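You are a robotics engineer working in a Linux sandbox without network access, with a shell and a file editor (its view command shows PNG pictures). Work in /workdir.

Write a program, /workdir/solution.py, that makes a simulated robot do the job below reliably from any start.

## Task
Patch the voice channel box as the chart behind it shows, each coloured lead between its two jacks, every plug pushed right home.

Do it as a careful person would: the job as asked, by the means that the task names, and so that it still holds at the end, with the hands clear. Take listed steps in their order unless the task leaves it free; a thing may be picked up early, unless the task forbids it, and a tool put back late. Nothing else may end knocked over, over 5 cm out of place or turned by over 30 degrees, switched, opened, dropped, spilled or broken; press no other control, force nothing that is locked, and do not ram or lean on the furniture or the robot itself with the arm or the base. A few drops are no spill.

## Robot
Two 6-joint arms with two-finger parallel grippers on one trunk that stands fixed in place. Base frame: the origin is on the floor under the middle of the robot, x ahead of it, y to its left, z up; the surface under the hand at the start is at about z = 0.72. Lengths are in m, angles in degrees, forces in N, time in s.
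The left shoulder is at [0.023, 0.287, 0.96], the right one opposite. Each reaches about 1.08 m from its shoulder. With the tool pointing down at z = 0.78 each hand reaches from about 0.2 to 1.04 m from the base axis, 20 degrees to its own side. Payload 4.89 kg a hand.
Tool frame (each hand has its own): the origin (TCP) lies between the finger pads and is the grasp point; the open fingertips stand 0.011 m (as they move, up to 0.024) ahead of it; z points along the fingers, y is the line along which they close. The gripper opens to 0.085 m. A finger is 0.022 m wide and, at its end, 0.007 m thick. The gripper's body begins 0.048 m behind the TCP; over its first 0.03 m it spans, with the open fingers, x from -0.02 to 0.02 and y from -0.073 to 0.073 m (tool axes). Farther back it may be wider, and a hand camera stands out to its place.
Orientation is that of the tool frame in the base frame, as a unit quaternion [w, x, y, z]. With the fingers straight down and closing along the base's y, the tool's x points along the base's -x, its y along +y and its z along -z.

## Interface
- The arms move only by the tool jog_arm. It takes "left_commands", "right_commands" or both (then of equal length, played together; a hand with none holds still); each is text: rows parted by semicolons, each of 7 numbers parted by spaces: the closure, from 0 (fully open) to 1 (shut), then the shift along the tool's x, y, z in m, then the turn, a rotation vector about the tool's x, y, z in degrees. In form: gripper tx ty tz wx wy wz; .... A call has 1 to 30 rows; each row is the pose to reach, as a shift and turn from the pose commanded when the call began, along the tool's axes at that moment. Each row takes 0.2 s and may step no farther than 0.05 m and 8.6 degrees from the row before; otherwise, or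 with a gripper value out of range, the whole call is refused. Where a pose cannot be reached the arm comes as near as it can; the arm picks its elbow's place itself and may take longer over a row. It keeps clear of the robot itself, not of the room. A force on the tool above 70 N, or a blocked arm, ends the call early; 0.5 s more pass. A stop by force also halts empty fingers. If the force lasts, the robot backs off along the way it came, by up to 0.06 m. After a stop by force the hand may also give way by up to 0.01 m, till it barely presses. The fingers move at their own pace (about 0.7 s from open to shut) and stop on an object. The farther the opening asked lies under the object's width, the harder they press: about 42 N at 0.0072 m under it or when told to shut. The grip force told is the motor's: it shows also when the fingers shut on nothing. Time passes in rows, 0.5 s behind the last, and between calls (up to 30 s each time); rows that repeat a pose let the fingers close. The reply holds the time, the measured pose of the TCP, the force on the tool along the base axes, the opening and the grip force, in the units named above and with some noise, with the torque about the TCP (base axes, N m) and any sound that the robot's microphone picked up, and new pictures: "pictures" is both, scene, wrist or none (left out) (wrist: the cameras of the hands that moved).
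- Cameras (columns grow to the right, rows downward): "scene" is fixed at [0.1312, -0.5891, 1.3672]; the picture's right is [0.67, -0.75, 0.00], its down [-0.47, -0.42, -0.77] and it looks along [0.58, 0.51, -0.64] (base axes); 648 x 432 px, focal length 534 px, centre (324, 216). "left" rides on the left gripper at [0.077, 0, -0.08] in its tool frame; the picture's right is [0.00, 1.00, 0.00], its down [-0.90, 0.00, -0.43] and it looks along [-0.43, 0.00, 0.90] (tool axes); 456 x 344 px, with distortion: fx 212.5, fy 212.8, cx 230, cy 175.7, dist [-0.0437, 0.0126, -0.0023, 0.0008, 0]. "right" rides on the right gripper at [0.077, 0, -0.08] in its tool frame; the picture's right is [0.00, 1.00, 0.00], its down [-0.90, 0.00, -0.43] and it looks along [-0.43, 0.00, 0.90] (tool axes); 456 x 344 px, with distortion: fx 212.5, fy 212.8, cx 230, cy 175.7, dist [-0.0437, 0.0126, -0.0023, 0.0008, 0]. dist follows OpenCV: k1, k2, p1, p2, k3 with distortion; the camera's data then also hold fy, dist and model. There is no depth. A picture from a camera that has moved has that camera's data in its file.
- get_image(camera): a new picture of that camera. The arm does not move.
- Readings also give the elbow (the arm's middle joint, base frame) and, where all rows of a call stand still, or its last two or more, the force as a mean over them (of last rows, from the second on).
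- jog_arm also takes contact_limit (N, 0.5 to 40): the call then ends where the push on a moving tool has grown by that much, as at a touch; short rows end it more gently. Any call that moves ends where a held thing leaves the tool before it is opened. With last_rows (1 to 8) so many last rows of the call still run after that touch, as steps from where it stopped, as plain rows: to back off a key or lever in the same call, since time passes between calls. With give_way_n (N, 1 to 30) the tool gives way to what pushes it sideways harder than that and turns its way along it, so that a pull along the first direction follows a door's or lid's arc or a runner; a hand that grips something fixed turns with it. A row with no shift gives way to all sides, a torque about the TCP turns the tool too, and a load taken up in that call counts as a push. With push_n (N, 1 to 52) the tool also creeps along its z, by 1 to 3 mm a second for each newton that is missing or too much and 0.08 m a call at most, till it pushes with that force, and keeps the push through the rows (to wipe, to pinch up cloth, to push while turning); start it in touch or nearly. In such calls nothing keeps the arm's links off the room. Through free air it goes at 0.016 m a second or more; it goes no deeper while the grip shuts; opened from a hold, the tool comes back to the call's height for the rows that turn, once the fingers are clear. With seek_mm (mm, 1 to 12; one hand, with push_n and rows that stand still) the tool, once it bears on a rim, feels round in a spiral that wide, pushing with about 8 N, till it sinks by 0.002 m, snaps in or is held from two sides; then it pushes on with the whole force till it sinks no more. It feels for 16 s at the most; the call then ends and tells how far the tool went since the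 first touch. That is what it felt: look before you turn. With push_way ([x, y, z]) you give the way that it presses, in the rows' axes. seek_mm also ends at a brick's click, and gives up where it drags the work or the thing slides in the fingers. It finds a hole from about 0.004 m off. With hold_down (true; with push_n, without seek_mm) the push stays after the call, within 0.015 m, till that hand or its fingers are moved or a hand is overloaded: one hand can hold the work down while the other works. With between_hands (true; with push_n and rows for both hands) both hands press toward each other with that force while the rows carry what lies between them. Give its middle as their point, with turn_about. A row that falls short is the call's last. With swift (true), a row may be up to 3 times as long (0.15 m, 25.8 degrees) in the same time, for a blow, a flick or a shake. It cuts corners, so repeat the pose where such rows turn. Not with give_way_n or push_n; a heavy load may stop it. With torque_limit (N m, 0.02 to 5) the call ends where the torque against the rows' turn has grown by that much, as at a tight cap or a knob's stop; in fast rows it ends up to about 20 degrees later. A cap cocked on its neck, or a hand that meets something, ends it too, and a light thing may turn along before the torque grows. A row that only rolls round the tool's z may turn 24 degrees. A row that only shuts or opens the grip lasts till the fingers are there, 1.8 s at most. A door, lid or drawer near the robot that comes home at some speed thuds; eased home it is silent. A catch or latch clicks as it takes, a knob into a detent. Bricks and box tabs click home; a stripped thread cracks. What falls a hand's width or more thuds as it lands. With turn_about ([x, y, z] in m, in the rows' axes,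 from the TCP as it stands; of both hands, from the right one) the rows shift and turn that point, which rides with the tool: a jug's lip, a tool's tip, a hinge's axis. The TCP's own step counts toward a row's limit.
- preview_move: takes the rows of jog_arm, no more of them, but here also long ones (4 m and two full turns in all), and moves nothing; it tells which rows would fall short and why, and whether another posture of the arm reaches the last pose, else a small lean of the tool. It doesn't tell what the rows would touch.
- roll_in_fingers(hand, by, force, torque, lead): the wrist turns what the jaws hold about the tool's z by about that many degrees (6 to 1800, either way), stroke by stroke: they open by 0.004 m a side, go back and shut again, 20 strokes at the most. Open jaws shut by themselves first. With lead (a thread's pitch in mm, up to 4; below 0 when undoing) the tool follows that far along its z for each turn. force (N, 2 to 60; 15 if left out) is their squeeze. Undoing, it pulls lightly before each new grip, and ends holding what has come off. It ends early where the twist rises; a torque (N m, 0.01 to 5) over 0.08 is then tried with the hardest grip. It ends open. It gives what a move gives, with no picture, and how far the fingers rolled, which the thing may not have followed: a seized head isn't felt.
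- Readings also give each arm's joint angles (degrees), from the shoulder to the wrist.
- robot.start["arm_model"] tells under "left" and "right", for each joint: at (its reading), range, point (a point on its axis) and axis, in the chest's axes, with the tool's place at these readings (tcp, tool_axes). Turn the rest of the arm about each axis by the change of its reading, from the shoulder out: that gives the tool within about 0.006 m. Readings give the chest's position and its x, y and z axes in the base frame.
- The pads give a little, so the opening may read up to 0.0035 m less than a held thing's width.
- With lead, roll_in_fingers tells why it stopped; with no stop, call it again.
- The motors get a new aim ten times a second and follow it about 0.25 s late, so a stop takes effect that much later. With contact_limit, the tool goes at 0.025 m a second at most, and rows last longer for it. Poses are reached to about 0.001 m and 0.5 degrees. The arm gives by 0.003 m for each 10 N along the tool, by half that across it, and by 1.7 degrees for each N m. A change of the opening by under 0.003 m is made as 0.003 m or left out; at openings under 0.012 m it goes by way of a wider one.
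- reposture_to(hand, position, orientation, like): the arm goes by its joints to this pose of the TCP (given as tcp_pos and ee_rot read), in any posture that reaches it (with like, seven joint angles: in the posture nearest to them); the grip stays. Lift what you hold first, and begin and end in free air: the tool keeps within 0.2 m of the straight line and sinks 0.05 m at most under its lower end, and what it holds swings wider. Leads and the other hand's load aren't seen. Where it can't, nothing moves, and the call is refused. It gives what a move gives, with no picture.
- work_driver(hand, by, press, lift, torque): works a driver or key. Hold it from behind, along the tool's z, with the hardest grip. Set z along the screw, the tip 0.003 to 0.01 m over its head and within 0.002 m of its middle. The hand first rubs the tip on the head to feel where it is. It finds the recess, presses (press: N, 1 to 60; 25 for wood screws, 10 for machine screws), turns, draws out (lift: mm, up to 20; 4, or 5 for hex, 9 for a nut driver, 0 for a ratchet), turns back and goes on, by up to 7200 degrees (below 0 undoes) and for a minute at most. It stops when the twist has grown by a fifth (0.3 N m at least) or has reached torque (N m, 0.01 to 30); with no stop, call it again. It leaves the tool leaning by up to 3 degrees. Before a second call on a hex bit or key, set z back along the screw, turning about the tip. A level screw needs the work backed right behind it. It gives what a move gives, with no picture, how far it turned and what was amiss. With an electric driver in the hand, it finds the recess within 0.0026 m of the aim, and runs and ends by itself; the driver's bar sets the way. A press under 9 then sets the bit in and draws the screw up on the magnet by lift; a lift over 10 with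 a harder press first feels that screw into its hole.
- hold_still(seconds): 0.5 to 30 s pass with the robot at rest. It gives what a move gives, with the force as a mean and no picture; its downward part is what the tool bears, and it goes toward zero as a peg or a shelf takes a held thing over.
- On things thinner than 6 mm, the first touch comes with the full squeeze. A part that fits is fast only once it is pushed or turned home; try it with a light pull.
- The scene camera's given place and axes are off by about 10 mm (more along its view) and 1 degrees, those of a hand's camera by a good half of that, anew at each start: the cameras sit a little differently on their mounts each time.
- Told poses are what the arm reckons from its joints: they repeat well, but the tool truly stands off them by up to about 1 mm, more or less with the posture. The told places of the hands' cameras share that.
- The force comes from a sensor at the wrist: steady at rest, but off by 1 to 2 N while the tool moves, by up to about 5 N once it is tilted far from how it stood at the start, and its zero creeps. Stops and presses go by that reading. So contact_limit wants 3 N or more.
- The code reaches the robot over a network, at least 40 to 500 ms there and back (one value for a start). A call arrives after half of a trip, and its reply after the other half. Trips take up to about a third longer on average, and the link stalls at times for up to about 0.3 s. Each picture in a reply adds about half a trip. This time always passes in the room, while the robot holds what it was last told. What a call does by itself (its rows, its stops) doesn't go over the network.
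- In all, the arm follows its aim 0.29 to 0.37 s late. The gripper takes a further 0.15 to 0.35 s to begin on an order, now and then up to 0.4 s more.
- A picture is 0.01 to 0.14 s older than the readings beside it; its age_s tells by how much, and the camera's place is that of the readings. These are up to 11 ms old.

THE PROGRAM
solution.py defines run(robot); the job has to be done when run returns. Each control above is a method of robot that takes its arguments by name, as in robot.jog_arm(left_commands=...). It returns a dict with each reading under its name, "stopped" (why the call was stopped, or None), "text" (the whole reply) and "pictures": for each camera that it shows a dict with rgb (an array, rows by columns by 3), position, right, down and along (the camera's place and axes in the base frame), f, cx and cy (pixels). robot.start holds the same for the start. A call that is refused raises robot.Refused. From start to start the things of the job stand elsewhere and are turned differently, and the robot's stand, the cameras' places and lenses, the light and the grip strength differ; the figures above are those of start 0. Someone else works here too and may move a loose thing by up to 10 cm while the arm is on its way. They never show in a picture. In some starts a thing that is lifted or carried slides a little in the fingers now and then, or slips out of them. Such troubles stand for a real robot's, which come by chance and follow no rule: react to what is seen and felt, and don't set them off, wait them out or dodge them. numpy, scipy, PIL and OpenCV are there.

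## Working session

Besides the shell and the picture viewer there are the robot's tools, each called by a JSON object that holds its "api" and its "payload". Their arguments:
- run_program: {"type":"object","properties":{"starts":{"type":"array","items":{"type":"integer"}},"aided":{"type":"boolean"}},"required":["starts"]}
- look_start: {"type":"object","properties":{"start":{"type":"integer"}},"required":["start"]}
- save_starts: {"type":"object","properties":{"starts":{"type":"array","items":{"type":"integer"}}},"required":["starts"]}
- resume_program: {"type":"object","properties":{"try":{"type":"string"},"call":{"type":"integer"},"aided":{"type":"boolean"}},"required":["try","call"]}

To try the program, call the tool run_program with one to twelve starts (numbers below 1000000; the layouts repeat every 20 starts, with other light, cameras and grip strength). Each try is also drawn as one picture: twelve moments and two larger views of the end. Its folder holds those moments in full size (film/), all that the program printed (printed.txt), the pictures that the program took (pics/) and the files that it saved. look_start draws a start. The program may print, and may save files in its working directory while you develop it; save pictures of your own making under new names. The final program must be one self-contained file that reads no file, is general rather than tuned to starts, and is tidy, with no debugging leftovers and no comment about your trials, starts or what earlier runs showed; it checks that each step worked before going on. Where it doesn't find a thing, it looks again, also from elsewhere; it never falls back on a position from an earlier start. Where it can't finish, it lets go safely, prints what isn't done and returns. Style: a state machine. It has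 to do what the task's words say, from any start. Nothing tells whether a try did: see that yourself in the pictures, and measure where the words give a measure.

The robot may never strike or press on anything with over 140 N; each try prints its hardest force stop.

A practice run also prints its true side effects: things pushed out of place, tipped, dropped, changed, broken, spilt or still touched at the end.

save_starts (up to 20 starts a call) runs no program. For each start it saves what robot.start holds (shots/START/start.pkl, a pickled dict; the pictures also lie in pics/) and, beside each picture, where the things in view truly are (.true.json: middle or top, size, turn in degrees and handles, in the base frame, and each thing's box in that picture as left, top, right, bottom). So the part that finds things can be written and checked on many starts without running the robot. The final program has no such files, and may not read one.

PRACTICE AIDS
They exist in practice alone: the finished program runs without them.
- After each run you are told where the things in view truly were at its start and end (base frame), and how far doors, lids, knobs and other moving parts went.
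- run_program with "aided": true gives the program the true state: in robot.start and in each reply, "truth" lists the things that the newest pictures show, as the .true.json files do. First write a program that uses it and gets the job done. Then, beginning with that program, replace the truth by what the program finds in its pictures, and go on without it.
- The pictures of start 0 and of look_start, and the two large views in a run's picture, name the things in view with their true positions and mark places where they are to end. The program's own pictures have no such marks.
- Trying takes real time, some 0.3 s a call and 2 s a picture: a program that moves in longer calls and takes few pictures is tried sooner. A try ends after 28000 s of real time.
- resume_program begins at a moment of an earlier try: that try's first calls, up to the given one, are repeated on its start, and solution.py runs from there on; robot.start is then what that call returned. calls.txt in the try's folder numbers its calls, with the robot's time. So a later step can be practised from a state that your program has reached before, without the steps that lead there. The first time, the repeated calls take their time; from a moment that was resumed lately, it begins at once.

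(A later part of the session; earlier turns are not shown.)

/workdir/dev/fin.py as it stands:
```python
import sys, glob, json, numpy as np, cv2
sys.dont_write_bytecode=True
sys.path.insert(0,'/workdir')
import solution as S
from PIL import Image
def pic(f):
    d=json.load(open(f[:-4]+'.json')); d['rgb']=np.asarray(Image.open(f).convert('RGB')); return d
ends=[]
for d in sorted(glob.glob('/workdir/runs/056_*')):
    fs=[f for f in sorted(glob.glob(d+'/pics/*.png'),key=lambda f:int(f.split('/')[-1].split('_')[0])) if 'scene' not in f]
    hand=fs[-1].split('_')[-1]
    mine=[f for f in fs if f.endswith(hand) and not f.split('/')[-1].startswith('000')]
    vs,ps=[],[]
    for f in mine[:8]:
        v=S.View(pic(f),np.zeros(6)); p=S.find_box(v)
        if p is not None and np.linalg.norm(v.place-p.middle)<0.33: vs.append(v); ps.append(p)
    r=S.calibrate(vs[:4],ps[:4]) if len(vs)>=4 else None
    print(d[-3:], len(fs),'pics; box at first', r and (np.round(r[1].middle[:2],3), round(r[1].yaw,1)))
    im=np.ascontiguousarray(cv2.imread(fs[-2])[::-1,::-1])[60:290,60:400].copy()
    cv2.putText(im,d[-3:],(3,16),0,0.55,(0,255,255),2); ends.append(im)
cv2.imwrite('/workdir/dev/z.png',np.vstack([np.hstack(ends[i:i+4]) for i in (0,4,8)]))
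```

{"api": "run_program", "payload": {"starts": [412,413,414,415,416,417,418,419,420,424,426,429], "aided": false}}

```text
start 412: the program ran to its end; ended at 3555 s after 1208 calls; force stops 0; side effects: none; picture: runs/059_start412/film.png
truly, at the start (base frame, m): red jumper lead middle [0.682, 0.177, 0.723]; red jumper plug middle [0.575, 0.131, 0.727], turned -75.0 degrees; red jumper plug middle [0.566, 0.166, 0.727], turned -75.0 degrees; yellow jumper lead middle [0.645, -0.242, 0.723]; yellow jumper plug middle [0.538, -0.197, 0.727], turned -104.0 degrees; yellow jumper plug middle [0.529, -0.232, 0.727], turned -104.0 degrees; white jumper lead middle [0.841, 0.291, 0.723]; white jumper plug middle [0.728, 0.263, 0.727], turned -85.0 degrees; white jumper plug middle [0.725, 0.299, 0.727], turned -85.0 degrees; blue jumper lead middle [0.87, -0.264, 0.723]; blue jumper plug middle [0.757, -0.237, 0.727], turned -94.0 degrees; blue jumper plug middle [0.754, -0.273, 0.727], turned -94.0 degrees; low diffuser block middle [0.635, 0.375, 0.747], turned -87.0 degrees; low diffuser block middle [0.71, 0.375, 0.747], turned -88.0 degrees; tall diffuser block middle [0.785, 0.375, 0.772], turned -94.0 degrees; medium diffuser block middle [0.71, 0.45, 0.76], turned -87.0 degrees
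truly, at the end (base frame, m): red jumper lead middle [0.701, 0.061, 0.862]; red jumper plug middle [0.742, 0.086, 0.772], turned 114.0 degrees; red jumper plug middle [0.724, -0.005, 0.772], turned 110.0 degrees; yellow jumper lead middle [0.751, -0.035, 0.8]; yellow jumper plug middle [0.764, 0.007, 0.772], turned -120.0 degrees; yellow jumper plug middle [0.747, -0.083, 0.772], turned 63.0 degrees; white jumper lead middle [0.751, -0.068, 0.878]; white jumper plug middle [0.787, -0.072, 0.772], turned -88.0 degrees; white jumper plug middle [0.735, -0.044, 0.772], turned 36.0 degrees; blue jumper lead middle [0.747, -0.069, 0.793]; blue jumper plug middle [0.757, -0.123, 0.772], turned 130.0 degrees; blue jumper plug middle [0.776, -0.033, 0.772], turned 96.0 degrees; china door knob middle [0.42, -0.6, 0.733], turned -90.0 degrees; hinge post middle [0.501, -0.527, 0.741], turned -90.0 degrees; frame thumb nut middle [0.42, -0.665, 0.727], turned -90.0 degrees; door plinth middle [0.545, -0.695, 0.74], turned -90.0 degrees

start 413: the program ran to its end; ended at 1633 s after 636 calls; force stops 0; side effects: none; picture: runs/059_start413/film.png
truly, at the start (base frame, m): red jumper lead middle [0.66, 0.218, 0.723]; red jumper plug middle [0.567, 0.148, 0.727], turned -62.0 degrees; red jumper plug middle [0.55, 0.18, 0.727], turned -62.0 degrees; yellow jumper lead middle [0.639, -0.156, 0.723]; yellow jumper plug middle [0.524, -0.143, 0.727], turned -67.0 degrees; yellow jumper plug middle [0.539, -0.176, 0.727], turned -67.0 degrees; white jumper lead middle [0.725, 0.317, 0.723]; white jumper plug middle [0.616, 0.275, 0.727], turned -78.0 degrees; white jumper plug middle [0.609, 0.31, 0.727], turned -78.0 degrees; blue jumper lead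 middle [0.797, -0.144, 0.723]; blue jumper plug middle [0.686, -0.107, 0.727], turned -99.0 degrees; blue jumper plug middle [0.681, -0.142, 0.727], turned -99.0 degrees; low diffuser block middle [0.635, 0.475, 0.747], turned -87.0 degrees; low diffuser block middle [0.71, 0.475, 0.747], turned -88.0 degrees; tall diffuser block middle [0.785, 0.475, 0.772], turned -94.0 degrees; short diffuser block middle [0.635, 0.55, 0.735], turned -94.0 degrees
truly, at the end (base frame, m): red jumper lead middle [0.73, 0.147, 0.874]; red jumper plug middle [0.74, 0.089, 0.772], turned 51.0 degrees; red jumper plug middle [0.767, 0.177, 0.772], turned -75.0 degrees; yellow jumper lead middle [0.744, 0.044, 0.797]; yellow jumper plug middle [0.753, 0.008, 0.772], turned -128.0 degrees; yellow jumper plug middle [0.781, 0.096, 0.772], turned -127.0 degrees; white jumper lead middle [0.786, 0.016, 0.828]; white jumper plug middle [0.795, 0.015, 0.772], turned -51.0 degrees; white jumper plug middle [0.746, 0.049, 0.772], turned 56.0 degrees; blue jumper lead middle [0.769, 0.027, 0.798]; blue jumper plug middle [0.76, -0.032, 0.772], turned 144.0 degrees; blue jumper plug middle [0.788, 0.056, 0.772], turned -34.0 degrees; china door knob middle [0.42, -0.5, 0.733], turned -90.0 degrees; frame thumb nut middle [0.42, -0.565, 0.727], turned -90.0 degrees; door plinth middle [0.545, -0.595, 0.74], turned -90.0 degrees; hinge post middle [0.501, -0.427, 0.741], turned -90.0 degrees

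start 414: the program ran to its end; ended at 1753 s after 722 calls; force stops 0; side effects: none; picture: runs/059_start414/film.png
truly, at the start (base frame, m): red jumper lead middle [0.632, 0.05, 0.725]; red jumper plug middle [0.544, 0.008, 0.727], turned -118.0 degrees; red jumper plug middle [0.561, 0.039, 0.727], turned -118.0 degrees; yellow jumper lead middle [0.708, -0.38, 0.723]; yellow jumper plug middle [0.592, -0.381, 0.727], turned -81.0 degrees; yellow jumper plug middle [0.598, -0.416, 0.727], turned -81.0 degrees; white jumper lead middle [0.658, 0.227, 0.723]; white jumper plug middle [0.564, 0.158, 0.727], turned -63.0 degrees; white jumper plug middle [0.548, 0.19, 0.727], turned -63.0 degrees; blue jumper lead middle [0.678, -0.23, 0.723]; blue jumper plug middle [0.561, -0.22, 0.727], turned -71.0 degrees; blue jumper plug middle [0.572, -0.254, 0.727], turned -71.0 degrees; low diffuser block middle [0.635, 0.325, 0.747], turned -87.0 degrees; low diffuser block middle [0.71, 0.325, 0.747], turned -88.0 degrees; tall diffuser block middle [0.785, 0.325, 0.772], turned -94.0 degrees; voice channel box middle [0.705, -0.076, 0.743], turned -96.0 degrees
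truly, at the end (base frame, m): red jumper lead middle [0.664, 0.017, 0.795]; red jumper plug middle [0.717, 0.026, 0.772], turned -81.0 degrees; red jumper plug middle [0.667, -0.051, 0.772], turned -94.0 degrees; yellow jumper lead middle [0.7, -0.083, 0.823]; yellow jumper plug middle [0.659, -0.133, 0.772], turned 23.0 degrees; yellow jumper plug middle [0.709, -0.055, 0.772], turned -140.0 degrees; white jumper lead middle [0.703, -0.097, 0.878]; white jumper plug middle [0.663, -0.092, 0.772], turned 106.0 degrees; white jumper plug middle [0.701, -0.137, 0.772], turned 68.0 degrees; blue jumper lead middle [0.723, -0.178, 0.818]; blue jumper plug middle [0.705, -0.096, 0.772], turned -101.0 degrees; blue jumper plug middle [0.655, -0.174, 0.772], turned -95.0 degrees; china door knob middle [0.42, -0.65, 0.733], turned -90.0 degrees; hinge post middle [0.501, -0.577, 0.741], turned -90.0 degrees; frame thumb nut middle [0.42, -0.715, 0.727], turned -90.0 degrees; door plinth middle [0.545, -0.745, 0.74], turned -90.0 degrees

start 415: the program ran to its end; ended at 1879 s after 786 calls; force stops 0; side effects: none; picture: runs/059_start415/film.png
truly, at the start (base frame, m): red jumper lead middle [0.711, 0.284, 0.723]; red jumper plug middle [0.595, 0.272, 0.727], turned -93.0 degrees; red jumper plug middle [0.597, 0.308, 0.727], turned -93.0 degrees; yellow jumper lead middle [0.706, -0.239, 0.725]; yellow jumper plug middle [0.591, -0.217, 0.727], turned -88.0 degrees; yellow jumper plug middle [0.59, -0.256, 0.727], turned -93.0 degrees; white jumper lead middle [0.824, 0.404, 0.723]; white jumper plug middle [0.714, 0.366, 0.727], turned -80.0 degrees; white jumper plug middle [0.708, 0.402, 0.727], turned -80.0 degrees; blue jumper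 lead middle [0.673, -0.201, 0.723]; blue jumper plug middle [0.58, -0.13, 0.727], turned -119.0 degrees; blue jumper plug middle [0.563, -0.162, 0.727], turned -117.0 degrees; low diffuser block middle [0.635, 0.475, 0.747], turned -87.0 degrees; low diffuser block middle [0.71, 0.475, 0.747], turned -88.0 degrees; short diffuser block middle [0.635, 0.55, 0.735], turned -94.0 degrees; medium diffuser block middle [0.71, 0.55, 0.76], turned -87.0 degrees
truly, at the end (base frame, m): red jumper lead middle [0.687, 0.188, 0.86]; red jumper plug middle [0.673, 0.113, 0.772], turned 79.0 degrees; red jumper plug middle [0.727, 0.187, 0.772], turned -74.0 degrees; yellow jumper lead middle [0.708, 0.047, 0.809]; yellow jumper plug middle [0.659, 0.032, 0.772], turned 124.0 degrees; yellow jumper plug middle [0.714, 0.106, 0.772], turned -145.0 degrees; white jumper lead middle [0.657, 0.009, 0.818]; white jumper plug middle [0.701, 0.025, 0.772], turned -115.0 degrees; white jumper plug middle [0.666, 0.073, 0.772], turned 80.0 degrees; blue jumper lead middle [0.717, 0.028, 0.821]; blue jumper plug middle [0.707, 0.066, 0.772], turned -59.0 degrees; blue jumper plug middle [0.653, -0.008, 0.772], turned 63.0 degrees; china door knob middle [0.42, -0.5, 0.733], turned -90.0 degrees; frame thumb nut middle [0.42, -0.565, 0.727], turned -90.0 degrees; door plinth middle [0.545, -0.595, 0.74], turned -90.0 degrees; hinge post middle [0.501, -0.427, 0.741], turned -90.0 degrees

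start 416: the program ran to its end; ended at 1916 s after 817 calls; force stops 0; side effects: none; picture: runs/059_start416/film.png
truly, at the start (base frame, m): red jumper lead middle [0.686, 0.248, 0.723]; red jumper plug middle [0.569, 0.25, 0.727], turned -115.0 degrees; red jumper plug middle [0.584, 0.283, 0.727], turned -115.0 degrees; yellow jumper lead middle [0.65, -0.114, 0.723]; yellow jumper plug middle [0.542, -0.089, 0.727], turned -66.0 degrees; yellow jumper plug middle [0.557, -0.122, 0.727], turned -66.0 degrees; white jumper lead middle [0.832, 0.446, 0.723]; white jumper plug middle [0.738, 0.378, 0.727], turned -63.0 degrees; white jumper plug middle [0.721, 0.41, 0.727], turned -63.0 degrees; blue jumper lead middle [0.84, -0.129, 0.723]; blue jumper plug middle [0.741, -0.095, 0.727], turned -91.0 degrees; blue jumper plug middle [0.741, -0.131, 0.727], turned -91.0 degrees; low diffuser block middle [0.635, 0.475, 0.747], turned -87.0 degrees; low diffuser block middle [0.71, 0.475, 0.747], turned -88.0 degrees; voice channel box middle [0.768, 0.083, 0.743], turned -100.0 degrees; hinge post middle [0.501, -0.427, 0.741], turned -90.0 degrees
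truly, at the end (base frame, m): red jumper lead middle [0.742, 0.177, 0.796]; red jumper plug middle [0.789, 0.183, 0.772], turned -70.0 degrees; red jumper plug middle [0.732, 0.11, 0.772], turned -130.0 degrees; yellow jumper lead middle [0.739, 0.06, 0.804]; yellow jumper plug middle [0.718, 0.029, 0.772], turned -143.0 degrees; yellow jumper plug middle [0.774, 0.103, 0.772], turned -116.0 degrees; white jumper lead middle [0.733, 0.019, 0.792]; white jumper plug middle [0.759, 0.022, 0.772], turned -125.0 degrees; white jumper plug middle [0.725, 0.07, 0.772], turned 81.0 degrees; blue jumper lead middle [0.736, 0.059, 0.791]; blue jumper plug middle [0.71, -0.011, 0.772], turned -55.0 degrees; blue jumper plug middle [0.766, 0.062, 0.772], turned 35.0 degrees; china door knob middle [0.42, -0.5, 0.733], turned -90.0 degrees; frame thumb nut middle [0.42, -0.565, 0.727], turned -90.0 degrees; door plinth middle [0.545, -0.595, 0.74], turned -90.0 degrees; hinge post middle [0.501, -0.427, 0.741], turned -90.0 degrees

start 417: the program ran to its end; ended at 2168 s after 865 calls; force stops 0; side effects: none; picture: runs/059_start417/film.png
truly, at the start (base frame, m): red jumper lead middle [0.839, 0.238, 0.724]; red jumper plug middle [0.749, 0.164, 0.727], turned -60.0 degrees; red jumper plug middle [0.729, 0.196, 0.727], turned -60.0 degrees; yellow jumper lead middle [0.835, -0.375, 0.723]; yellow jumper plug middle [0.726, -0.334, 0.727], turned -102.0 degrees; yellow jumper plug middle [0.719, -0.369, 0.727], turned -102.0 degrees; white jumper lead middle [0.739, 0.238, 0.723]; white jumper plug middle [0.627, 0.207, 0.727], turned -83.0 degrees; white jumper plug middle [0.623, 0.243, 0.727], turned -83.0 degrees; blue jumper lead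 middle [0.639, -0.168, 0.723]; blue jumper plug middle [0.526, -0.167, 0.727], turned -56.0 degrees; blue jumper plug middle [0.546, -0.197, 0.727], turned -56.0 degrees; low diffuser block middle [0.635, 0.375, 0.747], turned -87.0 degrees; low diffuser block middle [0.71, 0.375, 0.747], turned -88.0 degrees; tall diffuser block middle [0.785, 0.375, 0.772], turned -94.0 degrees; medium diffuser block middle [0.71, 0.45, 0.76], turned -87.0 degrees
truly, at the end (base frame, m): red jumper lead middle [0.727, 0.061, 0.864]; red jumper plug middle [0.717, -0.008, 0.772], turned 30.0 degrees; red jumper plug middle [0.779, 0.061, 0.772], turned -89.0 degrees; yellow jumper lead middle [0.74, -0.051, 0.803]; yellow jumper plug middle [0.695, -0.087, 0.772], turned 116.0 degrees; yellow jumper plug middle [0.758, -0.019, 0.772], turned -150.0 degrees; white jumper lead middle [0.703, -0.121, 0.832]; white jumper plug middle [0.736, -0.098, 0.772], turned -120.0 degrees; white jumper plug middle [0.707, -0.047, 0.772], turned 4.0 degrees; blue jumper lead middle [0.714, -0.069, 0.792]; blue jumper plug middle [0.747, -0.058, 0.772], turned -60.0 degrees; blue jumper plug middle [0.685, -0.126, 0.772], turned 84.0 degrees; china door knob middle [0.42, -0.6, 0.733], turned -90.0 degrees; hinge post middle [0.501, -0.527, 0.741], turned -90.0 degrees; frame thumb nut middle [0.42, -0.665, 0.727], turned -90.0 degrees; door plinth middle [0.545, -0.695, 0.74], turned -90.0 degrees

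start 418: the program ran to its end; ended at 1602 s after 649 calls; force stops 0; side effects: none; picture: runs/059_start418/film.png
truly, at the start (base frame, m): red jumper lead middle [0.588, 0.215, 0.723]; red jumper plug middle [0.484, 0.163, 0.727], turned -72.0 degrees; red jumper plug middle [0.473, 0.198, 0.727], turned -72.0 degrees; yellow jumper lead middle [0.723, -0.372, 0.723]; yellow jumper plug middle [0.627, -0.307, 0.727], turned -116.0 degrees; yellow jumper plug middle [0.61, -0.339, 0.727], turned -116.0 degrees; white jumper lead middle [0.597, 0.324, 0.723]; white jumper plug middle [0.492, 0.273, 0.727], turned -73.0 degrees; white jumper plug middle [0.481, 0.308, 0.727], turned -73.0 degrees; blue jumper lead middle [0.638, -0.13, 0.723]; blue jumper plug middle [0.528, -0.095, 0.727], turned -77.0 degrees; blue jumper plug middle [0.536, -0.13, 0.727], turned -77.0 degrees; tall diffuser block middle [0.735, 0.425, 0.772], turned -94.0 degrees; low diffuser block middle [0.66, 0.425, 0.747], turned -88.0 degrees; low diffuser block middle [0.585, 0.425, 0.747], turned -87.0 degrees; medium diffuser block middle [0.66, 0.5, 0.76], turned -87.0 degrees
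truly, at the end (base frame, m): red jumper lead middle [0.697, 0.113, 0.802]; red jumper plug middle [0.719, 0.116, 0.772], turned -74.0 degrees; red jumper plug middle [0.686, 0.03, 0.772], turned -153.0 degrees; yellow jumper lead middle [0.759, -0.005, 0.81]; yellow jumper plug middle [0.694, -0.052, 0.772], turned 51.0 degrees; yellow jumper plug middle [0.727, 0.034, 0.772], turned -128.0 degrees; white jumper lead middle [0.728, -0.022, 0.805]; white jumper plug middle [0.69, -0.011, 0.772], turned 97.0 degrees; white jumper plug middle [0.736, -0.047, 0.772], turned -101.0 degrees; blue jumper lead middle [0.707, -0.028, 0.792]; blue jumper plug middle [0.732, -0.007, 0.772], turned -44.0 degrees; blue jumper plug middle [0.698, -0.093, 0.772], turned 99.0 degrees; china door knob middle [0.37, -0.55, 0.733], turned -90.0 degrees; frame thumb nut middle [0.37, -0.615, 0.727], turned -90.0 degrees; hinge post middle [0.451, -0.477, 0.741], turned -90.0 degrees; door plinth middle [0.495, -0.645, 0.74], turned -90.0 degrees

start 419: the program ran to its end; ended at 1715 s after 667 calls; force stops 0; side effects: none; picture: runs/059_start419/film.png
truly, at the start (base frame, m): red jumper lead middle [0.589, 0.259, 0.723]; red jumper plug middle [0.501, 0.182, 0.727], turned -58.0 degrees; red jumper plug middle [0.482, 0.213, 0.727], turned -58.0 degrees; yellow jumper lead middle [0.735, -0.321, 0.723]; yellow jumper plug middle [0.619, -0.307, 0.727], turned -88.0 degrees; yellow jumper plug middle [0.62, -0.343, 0.727], turned -88.0 degrees; white jumper lead middle [0.807, 0.304, 0.723]; white jumper plug middle [0.707, 0.315, 0.727], turned -116.0 degrees; white jumper plug middle [0.723, 0.347, 0.727], turned -116.0 degrees; blue jumper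 lead middle [0.612, -0.157, 0.723]; blue jumper plug middle [0.496, -0.137, 0.727], turned -85.0 degrees; blue jumper plug middle [0.499, -0.173, 0.727], turned -85.0 degrees; low diffuser block middle [0.585, 0.425, 0.747], turned -87.0 degrees; tall diffuser block middle [0.735, 0.425, 0.772], turned -94.0 degrees; low diffuser block middle [0.66, 0.425, 0.747], turned -88.0 degrees; medium diffuser block middle [0.66, 0.5, 0.76], turned -87.0 degrees
truly, at the end (base frame, m): red jumper lead middle [0.617, 0.103, 0.803]; red jumper plug middle [0.635, 0.11, 0.772], turned -65.0 degrees; red jumper plug middle [0.624, 0.018, 0.772], turned -142.0 degrees; yellow jumper lead middle [0.692, -0.023, 0.814]; yellow jumper plug middle [0.652, -0.059, 0.772], turned 151.0 degrees; yellow jumper plug middle [0.663, 0.033, 0.772], turned -113.0 degrees; white jumper lead middle [0.65, -0.082, 0.82]; white jumper plug middle [0.692, -0.044, 0.772], turned -101.0 degrees; white jumper plug middle [0.638, -0.02, 0.772], turned 80.0 degrees; blue jumper lead middle [0.693, -0.037, 0.806]; blue jumper plug middle [0.667, -0.097, 0.772], turned 151.0 degrees; blue jumper plug middle [0.678, -0.005, 0.772], turned -27.0 degrees; china door knob middle [0.37, -0.55, 0.733], turned -90.0 degrees; frame thumb nut middle [0.37, -0.615, 0.727], turned -90.0 degrees; hinge post middle [0.451, -0.477, 0.741], turned -90.0 degrees; door plinth middle [0.495, -0.645, 0.74], turned -90.0 degrees

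start 420: the program ran to its end; ended at 1569 s after 656 calls; force stops 0; side effects: none; picture: runs/059_start420/film.png
truly, at the start (base frame, m): red jumper lead middle [0.598, 0.035, 0.723]; red jumper plug middle [0.481, 0.042, 0.727], turned -120.0 degrees; red jumper plug middle [0.498, 0.073, 0.727], turned -120.0 degrees; yellow jumper lead middle [0.602, -0.305, 0.723]; yellow jumper plug middle [0.491, -0.329, 0.727], turned -62.0 degrees; yellow jumper plug middle [0.508, -0.36, 0.727], turned -62.0 degrees; white jumper lead middle [0.772, 0.152, 0.723]; white jumper plug middle [0.657, 0.134, 0.727], turned -90.0 degrees; white jumper plug middle [0.657, 0.17, 0.727], turned -90.0 degrees; blue jumper lead middle [0.717, -0.383, 0.723]; blue jumper plug middle [0.605, -0.35, 0.727], turned -98.0 degrees; blue jumper plug middle [0.6, -0.386, 0.727], turned -98.0 degrees; low diffuser block middle [0.585, 0.275, 0.747], turned -87.0 degrees; low diffuser block middle [0.66, 0.275, 0.747], turned -88.0 degrees; tall diffuser block middle [0.735, 0.275, 0.772], turned -94.0 degrees; voice channel box middle [0.65, -0.133, 0.743], turned -103.0 degrees
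truly, at the end (base frame, m): red jumper lead middle [0.634, -0.027, 0.798]; red jumper plug middle [0.676, -0.033, 0.772], turned -79.0 degrees; red jumper plug middle [0.616, -0.104, 0.771], turned -129.0 degrees; yellow jumper lead middle [0.607, -0.152, 0.871]; yellow jumper plug middle [0.597, -0.183, 0.772], turned 77.0 degrees; yellow jumper plug middle [0.657, -0.113, 0.772], turned -113.0 degrees; white jumper lead middle [0.614, -0.196, 0.869]; white jumper plug middle [0.638, -0.193, 0.772], turned -140.0 degrees; white jumper plug middle [0.607, -0.144, 0.772], turned -60.0 degrees; blue jumper lead middle [0.632, -0.198, 0.8]; blue jumper plug middle [0.588, -0.223, 0.772], turned 92.0 degrees; blue jumper plug middle [0.648, -0.153, 0.772], turned -143.0 degrees; hinge post middle [0.451, -0.627, 0.741], turned -90.0 degrees; china door knob middle [0.37, -0.7, 0.733], turned -90.0 degrees; frame thumb nut middle [0.37, -0.765, 0.727], turned -90.0 degrees; door plinth middle [0.495, -0.795, 0.74], turned -90.0 degrees

start 424: the program ran to its end; ended at 1767 s after 675 calls; force stops 0; side effects: none; picture: runs/059_start424/film.png
truly, at the start (base frame, m): red jumper lead middle [0.61, 0.143, 0.723]; red jumper plug middle [0.52, 0.071, 0.727], turned -59.0 degrees; red jumper plug middle [0.501, 0.1, 0.727], turned -63.0 degrees; yellow jumper lead middle [0.839, -0.29, 0.723]; yellow jumper plug middle [0.723, -0.283, 0.727], turned -85.0 degrees; yellow jumper plug middle [0.727, -0.318, 0.727], turned -85.0 degrees; white jumper lead middle [0.634, 0.233, 0.734]; white jumper plug middle [0.532, 0.183, 0.727], turned 139.0 degrees; white jumper plug middle [0.519, 0.217, 0.727], turned -73.0 degrees; blue jumper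 lead middle [0.596, -0.162, 0.723]; blue jumper plug middle [0.513, -0.082, 0.727], turned -102.0 degrees; blue jumper plug middle [0.506, -0.118, 0.727], turned -102.0 degrees; tall diffuser block middle [0.735, 0.375, 0.772], turned -94.0 degrees; low diffuser block middle [0.66, 0.375, 0.747], turned -88.0 degrees; low diffuser block middle [0.585, 0.375, 0.747], turned -87.0 degrees; medium diffuser block middle [0.66, 0.45, 0.76], turned -87.0 degrees
truly, at the end (base frame, m): red jumper lead middle [0.639, 0.022, 0.876]; red jumper plug middle [0.643, -0.032, 0.771], turned 51.0 degrees; red jumper plug middle [0.676, 0.054, 0.772], turned -78.0 degrees; yellow jumper lead middle [0.686, -0.078, 0.806]; yellow jumper plug middle [0.652, -0.114, 0.772], turned 120.0 degrees; yellow jumper plug middle [0.685, -0.028, 0.772], turned -129.0 degrees; white jumper lead middle [0.679, -0.117, 0.806]; white jumper plug middle [0.694, -0.109, 0.772], turned 162.0 degrees; white jumper plug middle [0.648, -0.073, 0.772], turned 95.0 degrees; blue jumper lead middle [0.719, -0.112, 0.809]; blue jumper plug middle [0.656, -0.154, 0.772], turned 138.0 degrees; blue jumper plug middle [0.689, -0.068, 0.772], turned -41.0 degrees; china door knob middle [0.37, -0.6, 0.733], turned -90.0 degrees; hinge post middle [0.451, -0.527, 0.741], turned -90.0 degrees; frame thumb nut middle [0.37, -0.665, 0.727], turned -90.0 degrees; door plinth middle [0.495, -0.695, 0.74], turned -90.0 degrees

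start 426: the program ran to its end; ended at 2356 s after 943 calls; force stops 0; side effects: none; picture: runs/059_start426/film.png
truly, at the start (base frame, m): red jumper lead middle [0.6, 0.111, 0.725]; red jumper plug middle [0.505, 0.044, 0.727], turned -63.0 degrees; red jumper plug middle [0.489, 0.076, 0.727], turned -66.0 degrees; yellow jumper lead middle [0.713, -0.315, 0.723]; yellow jumper plug middle [0.607, -0.363, 0.727], turned -57.0 degrees; yellow jumper plug middle [0.626, -0.393, 0.727], turned -57.0 degrees; white jumper lead middle [0.651, 0.17, 0.726]; white jumper plug middle [0.539, 0.147, 0.727], turned -90.0 degrees; white jumper plug middle [0.535, 0.184, 0.727], turned -88.0 degrees; blue jumper lead middle [0.599, -0.182, 0.78]; blue jumper plug middle [0.525, -0.148, 0.727], turned -102.0 degrees; blue jumper plug middle [0.518, -0.183, 0.727], turned -102.0 degrees; tall diffuser block middle [0.685, 0.325, 0.772], turned -94.0 degrees; low diffuser block middle [0.61, 0.325, 0.747], turned -88.0 degrees; low diffuser block middle [0.535, 0.325, 0.747], turned -87.0 degrees; medium diffuser block middle [0.61, 0.4, 0.76], turned -87.0 degrees
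truly, at the end (base frame, m): red jumper lead middle [0.658, -0.009, 0.872]; red jumper plug middle [0.65, -0.07, 0.772], turned 35.0 degrees; red jumper plug middle [0.705, 0.004, 0.772], turned -83.0 degrees; yellow jumper lead middle [0.641, -0.084, 0.797]; yellow jumper plug middle [0.691, -0.077, 0.772], turned -144.0 degrees; yellow jumper plug middle [0.637, -0.151, 0.772], turned 41.0 degrees; white jumper lead middle [0.625, -0.148, 0.808]; white jumper plug middle [0.644, -0.111, 0.772], turned -10.0 degrees; white jumper plug middle [0.678, -0.158, 0.772], turned -114.0 degrees; blue jumper lead middle [0.666, -0.126, 0.802]; blue jumper plug middle [0.685, -0.117, 0.772], turned 131.0 degrees; blue jumper plug middle [0.63, -0.191, 0.772], turned 40.0 degrees; hinge post middle [0.401, -0.577, 0.741], turned -90.0 degrees; china door knob middle [0.32, -0.65, 0.733], turned -90.0 degrees; locking pin middle [0.575, -0.66, 0.745], turned -90.0 degrees; door plinth middle [0.445, -0.745, 0.74], turned -90.0 degrees

start 429: the program ran to its end; ended at 1898 s after 734 calls; force stops 0; side effects: none; picture: runs/059_start429/film.png
truly, at the start (base frame, m): red jumper lead middle [0.654, 0.127, 0.723]; red jumper plug middle [0.57, 0.047, 0.727], turned -56.0 degrees; red jumper plug middle [0.549, 0.077, 0.727], turned -56.0 degrees; yellow jumper lead middle [0.637, -0.145, 0.723]; yellow jumper plug middle [0.529, -0.189, 0.727], turned -59.0 degrees; yellow jumper plug middle [0.548, -0.22, 0.727], turned -59.0 degrees; white jumper lead middle [0.651, 0.281, 0.723]; white jumper plug middle [0.568, 0.199, 0.727], turned -54.0 degrees; white jumper plug middle [0.547, 0.229, 0.727], turned -54.0 degrees; blue jumper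 lead middle [0.809, -0.194, 0.723]; blue jumper plug middle [0.701, -0.239, 0.727], turned -59.0 degrees; blue jumper plug middle [0.72, -0.269, 0.727], turned -59.0 degrees; tall diffuser block middle [0.785, 0.375, 0.772], turned -94.0 degrees; low diffuser block middle [0.635, 0.375, 0.747], turned -87.0 degrees; low diffuser block middle [0.71, 0.375, 0.747], turned -88.0 degrees; medium diffuser block middle [0.71, 0.45, 0.76], turned -87.0 degrees
truly, at the end (base frame, m): red jumper lead middle [0.712, 0.042, 0.875]; red jumper plug middle [0.721, -0.014, 0.772], turned 55.0 degrees; red jumper plug middle [0.748, 0.074, 0.772], turned -74.0 degrees; yellow jumper lead middle [0.756, -0.057, 0.805]; yellow jumper plug middle [0.736, -0.095, 0.772], turned 100.0 degrees; yellow jumper plug middle [0.762, -0.007, 0.772], turned -125.0 degrees; white jumper lead middle [0.768, -0.047, 0.877]; white jumper plug middle [0.729, -0.055, 0.772], turned 100.0 degrees; white jumper plug middle [0.777, -0.087, 0.772], turned 85.0 degrees; blue jumper lead middle [0.792, -0.084, 0.8]; blue jumper plug middle [0.743, -0.135, 0.772], turned 100.0 degrees; blue jumper plug middle [0.77, -0.047, 0.772], turned -34.0 degrees; china door knob middle [0.42, -0.6, 0.733], turned -90.0 degrees; hinge post middle [0.501, -0.527, 0.741], turned -90.0 degrees; frame thumb nut middle [0.42, -0.665, 0.727], turned -90.0 degrees; door plinth middle [0.545, -0.695, 0.74], turned -90.0 degrees
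```

```bash
cd /workdir; cmp solution.py runs/059_start412/solution.py && echo "solution.py = the tried build"; cat runs/059_*/printed.txt | wc -c; sed -i 's/056_/059_/' dev/fin.py; cat >> dev/fin.py <<'E'
E={
412:dict(r=[(.742,.086),(.724,-.005)],y=[(.764,.007),(.747,-.083)],w=[(.787,-.072),(.735,-.044)],b=[(.757,-.123),(.776,-.033)]),
413:dict(r=[(.74,.089),(.767,.177)],y=[(.753,.008),(.781,.096)],w=[(.795,.015),(.746,.049)],b=[(.76,-.032),(.788,.056)]),
414:dict(r=[(.717,.026),(.667,-.051)],y=[(.659,-.133),(.709,-.055)],w=[(.663,-.092),(.701,-.137)],b=[(.705,-.096),(.655,-.174)]),
415:dict(r=[(.673,.113),(.727,.187)],y=[(.659,.032),(.714,.106)],w=[(.701,.025),(.666,.073)],b=[(.707,.066),(.653,-.008)]),
416:dict(r=[(.789,.183),(.732,.11)],y=[(.718,.029),(.774,.103)],w=[(.759,.022),(.725,.07)],b=[(.71,-.011),(.766,.062)]),
417:dict(r=[(.717,-.008),(.779,.061)],y=[(.695,-.087),(.758,-.019)],w=[(.736,-.098),(.707,-.047)],b=[(.747,-.058),(.685,-.126)]),
418:dict(r=[(.719,.116),(.686,.03)],y=[(.694,-.052),(.727,.034)],w=[(.69,-.011),(.736,-.047)],b=[(.732,-.007),(.698,-.093)]),
419:dict(r=[(.635,.11),(.624,.018)],y=[(.652,-.059),(.663,.033)],w=[(.692,-.044),(.638,-.02)],b=[(.667,-.097),(.678,-.005)]),
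420:dict(r=[(.676,-.033),(.616,-.104)],y=[(.597,-.183),(.657,-.113)],w=[(.638,-.193),(.607,-.144)],b=[(.588,-.223),(.648,-.153)]),
424:dict(r=[(.643,-.032),(.676,.054)],y=[(.652,-.114),(.685,-.028)],w=[(.694,-.109),(.648,-.073)],b=[(.656,-.154),(.689,-.068)]),
426:dict(r=[(.65,-.07),(.705,.004)],y=[(.691,-.077),(.637,-.151)],w=[(.644,-.111),(.678,-.158)],b=[(.685,-.117),(.63,-.191)]),
429:dict(r=[(.721,-.014),(.748,.074)],y=[(.736,-.095),(.762,-.007)],w=[(.729,-.055),(.777,-.087)],b=[(.743,-.135),(.77,-.047)])}
W=dict(r=(0,2),y=(2,4),w=(4,3),b=(3,5))
M=np.array([p for c in 'rywb' for p in ((0.002,-(W[c][0]-2.5)*.041),(-0.040,-(W[c][1]-2.5)*.041))])
for s,e in E.items():
    P=np.array([p for c in 'rywb' for p in sorted(e[c],reverse=True)])
    a,b=M-M.mean(0),P-P.mean(0); t=np.arctan2((a[:,0]*b[:,1]-a[:,1]*b[:,0]).sum(),(a*b).sum())
    R=np.array([[np.cos(t),-np.sin(t)],[np.sin(t),np.cos(t)]])
    print(s,'box at end',np.round(P.mean(0)-R@M.mean(0),3),'%.1f'%np.degrees(t),'worst off chart pattern %.1f mm'%(np.linalg.norm(a@R.T-b,axis=1).max()*1e3))
E
python3 dev/fin.py
```

```text
solution.py = the tried build
0
412 204 pics; box at first (array([ 0.768, -0.014]), np.float64(15.7))
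413 114 pics; box at first (array([0.782, 0.076]), np.float64(9.6))
414 129 pics; box at first (array([ 0.705, -0.075]), np.float64(-6.0))
415 135 pics; box at first (array([0.709, 0.086]), np.float64(-9.5))
416 124 pics; box at first (array([0.768, 0.082]), np.float64(-10.8))
417 133 pics; box at first (array([ 0.751, -0.038]), np.float64(-15.4))
418 113 pics; box at first (array([0.727, 0.013]), np.float64(5.8))
419 108 pics; box at first (array([0.669, 0.013]), np.float64(20.3))
420 115 pics; box at first (array([ 0.65 , -0.133]), np.float64(-13.1))
424 111 pics; box at first (array([ 0.686, -0.049]), np.float64(5.9))
426 139 pics; box at first (array([ 0.686, -0.096]), np.float64(-9.6))
429 120 pics; box at first (array([ 0.764, -0.026]), np.float64(10.1))
412 box at end [ 0.768 -0.013] 15.8 worst off chart pattern 0.8 mm
413 box at end [0.782 0.076] 9.6 worst off chart pattern 0.5 mm
414 box at end [ 0.705 -0.076] -5.6 worst off chart pattern 0.4 mm
415 box at end [0.709 0.086] -9.3 worst off chart pattern 0.4 mm
416 box at end [0.768 0.083] -10.5 worst off chart pattern 0.6 mm
417 box at end [ 0.75  -0.038] -15.2 worst off chart pattern 0.7 mm
418 box at end [0.728 0.013] 5.9 worst off chart pattern 0.5 mm
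419 box at end [0.669 0.013] 20.4 worst off chart pattern 0.7 mm
420 box at end [ 0.65  -0.133] -13.3 worst off chart pattern 0.6 mm
424 box at end [ 0.685 -0.048] 6.2 worst off chart pattern 0.5 mm
426 box at end [ 0.686 -0.097] -9.4 worst off chart pattern 0.7 mm
429 box at end [ 0.764 -0.027] 10.3 worst off chart pattern 0.7 mm
```

View /workdir/dev/z.png

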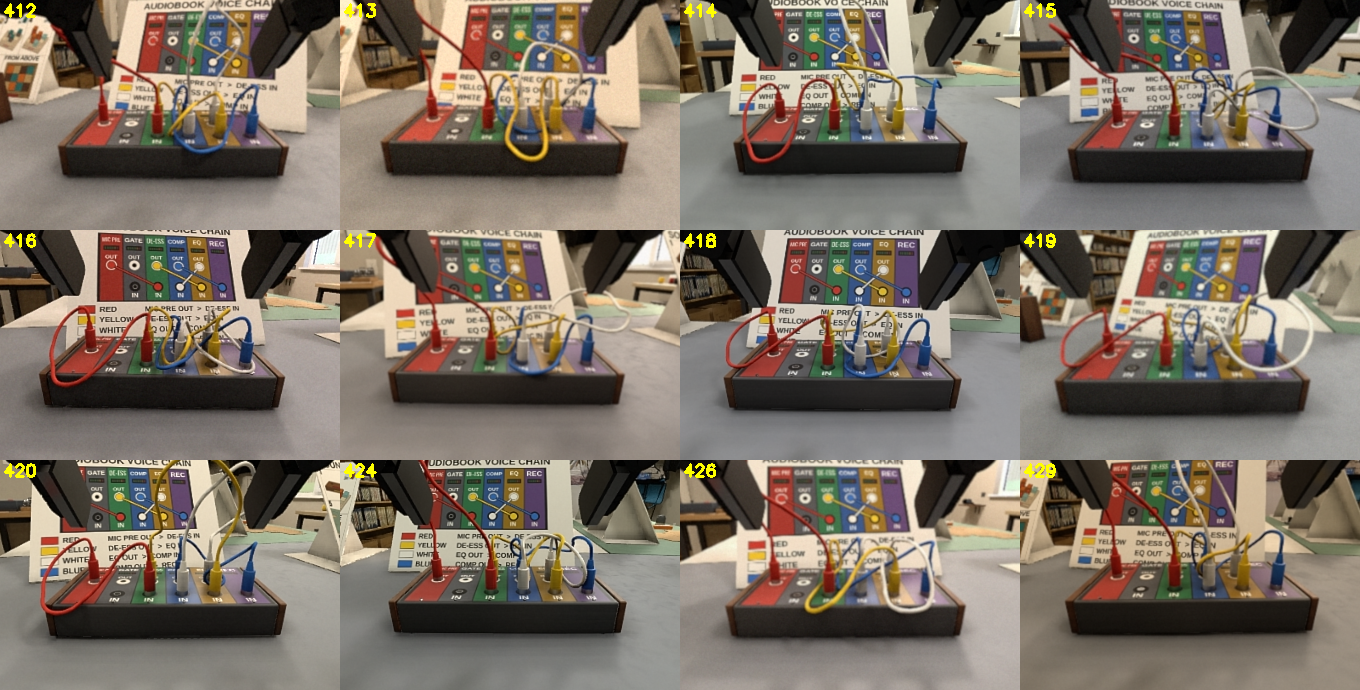

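View /workdir/runs/059_start412/film.png

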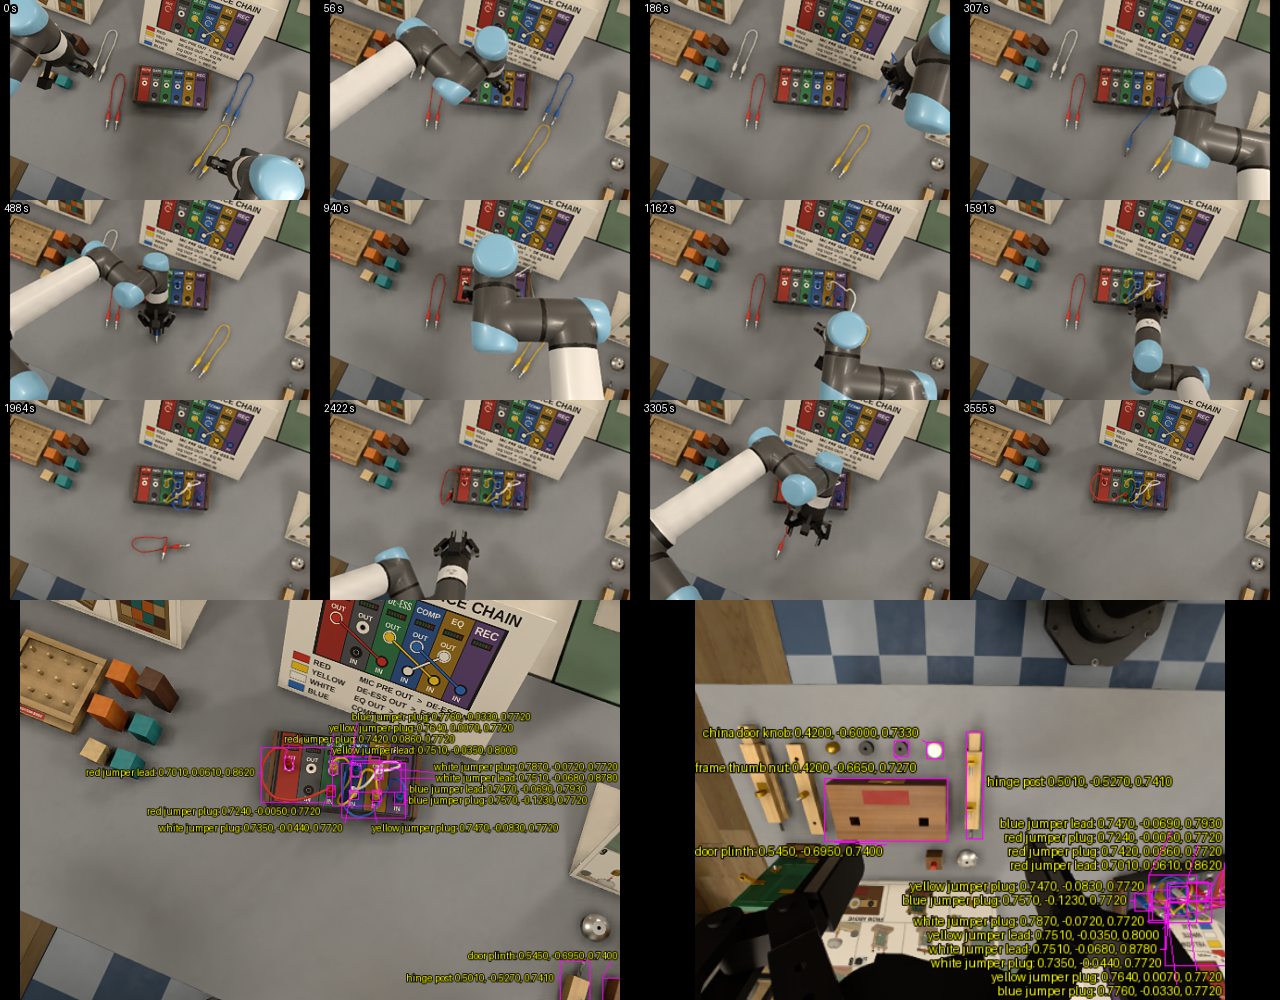

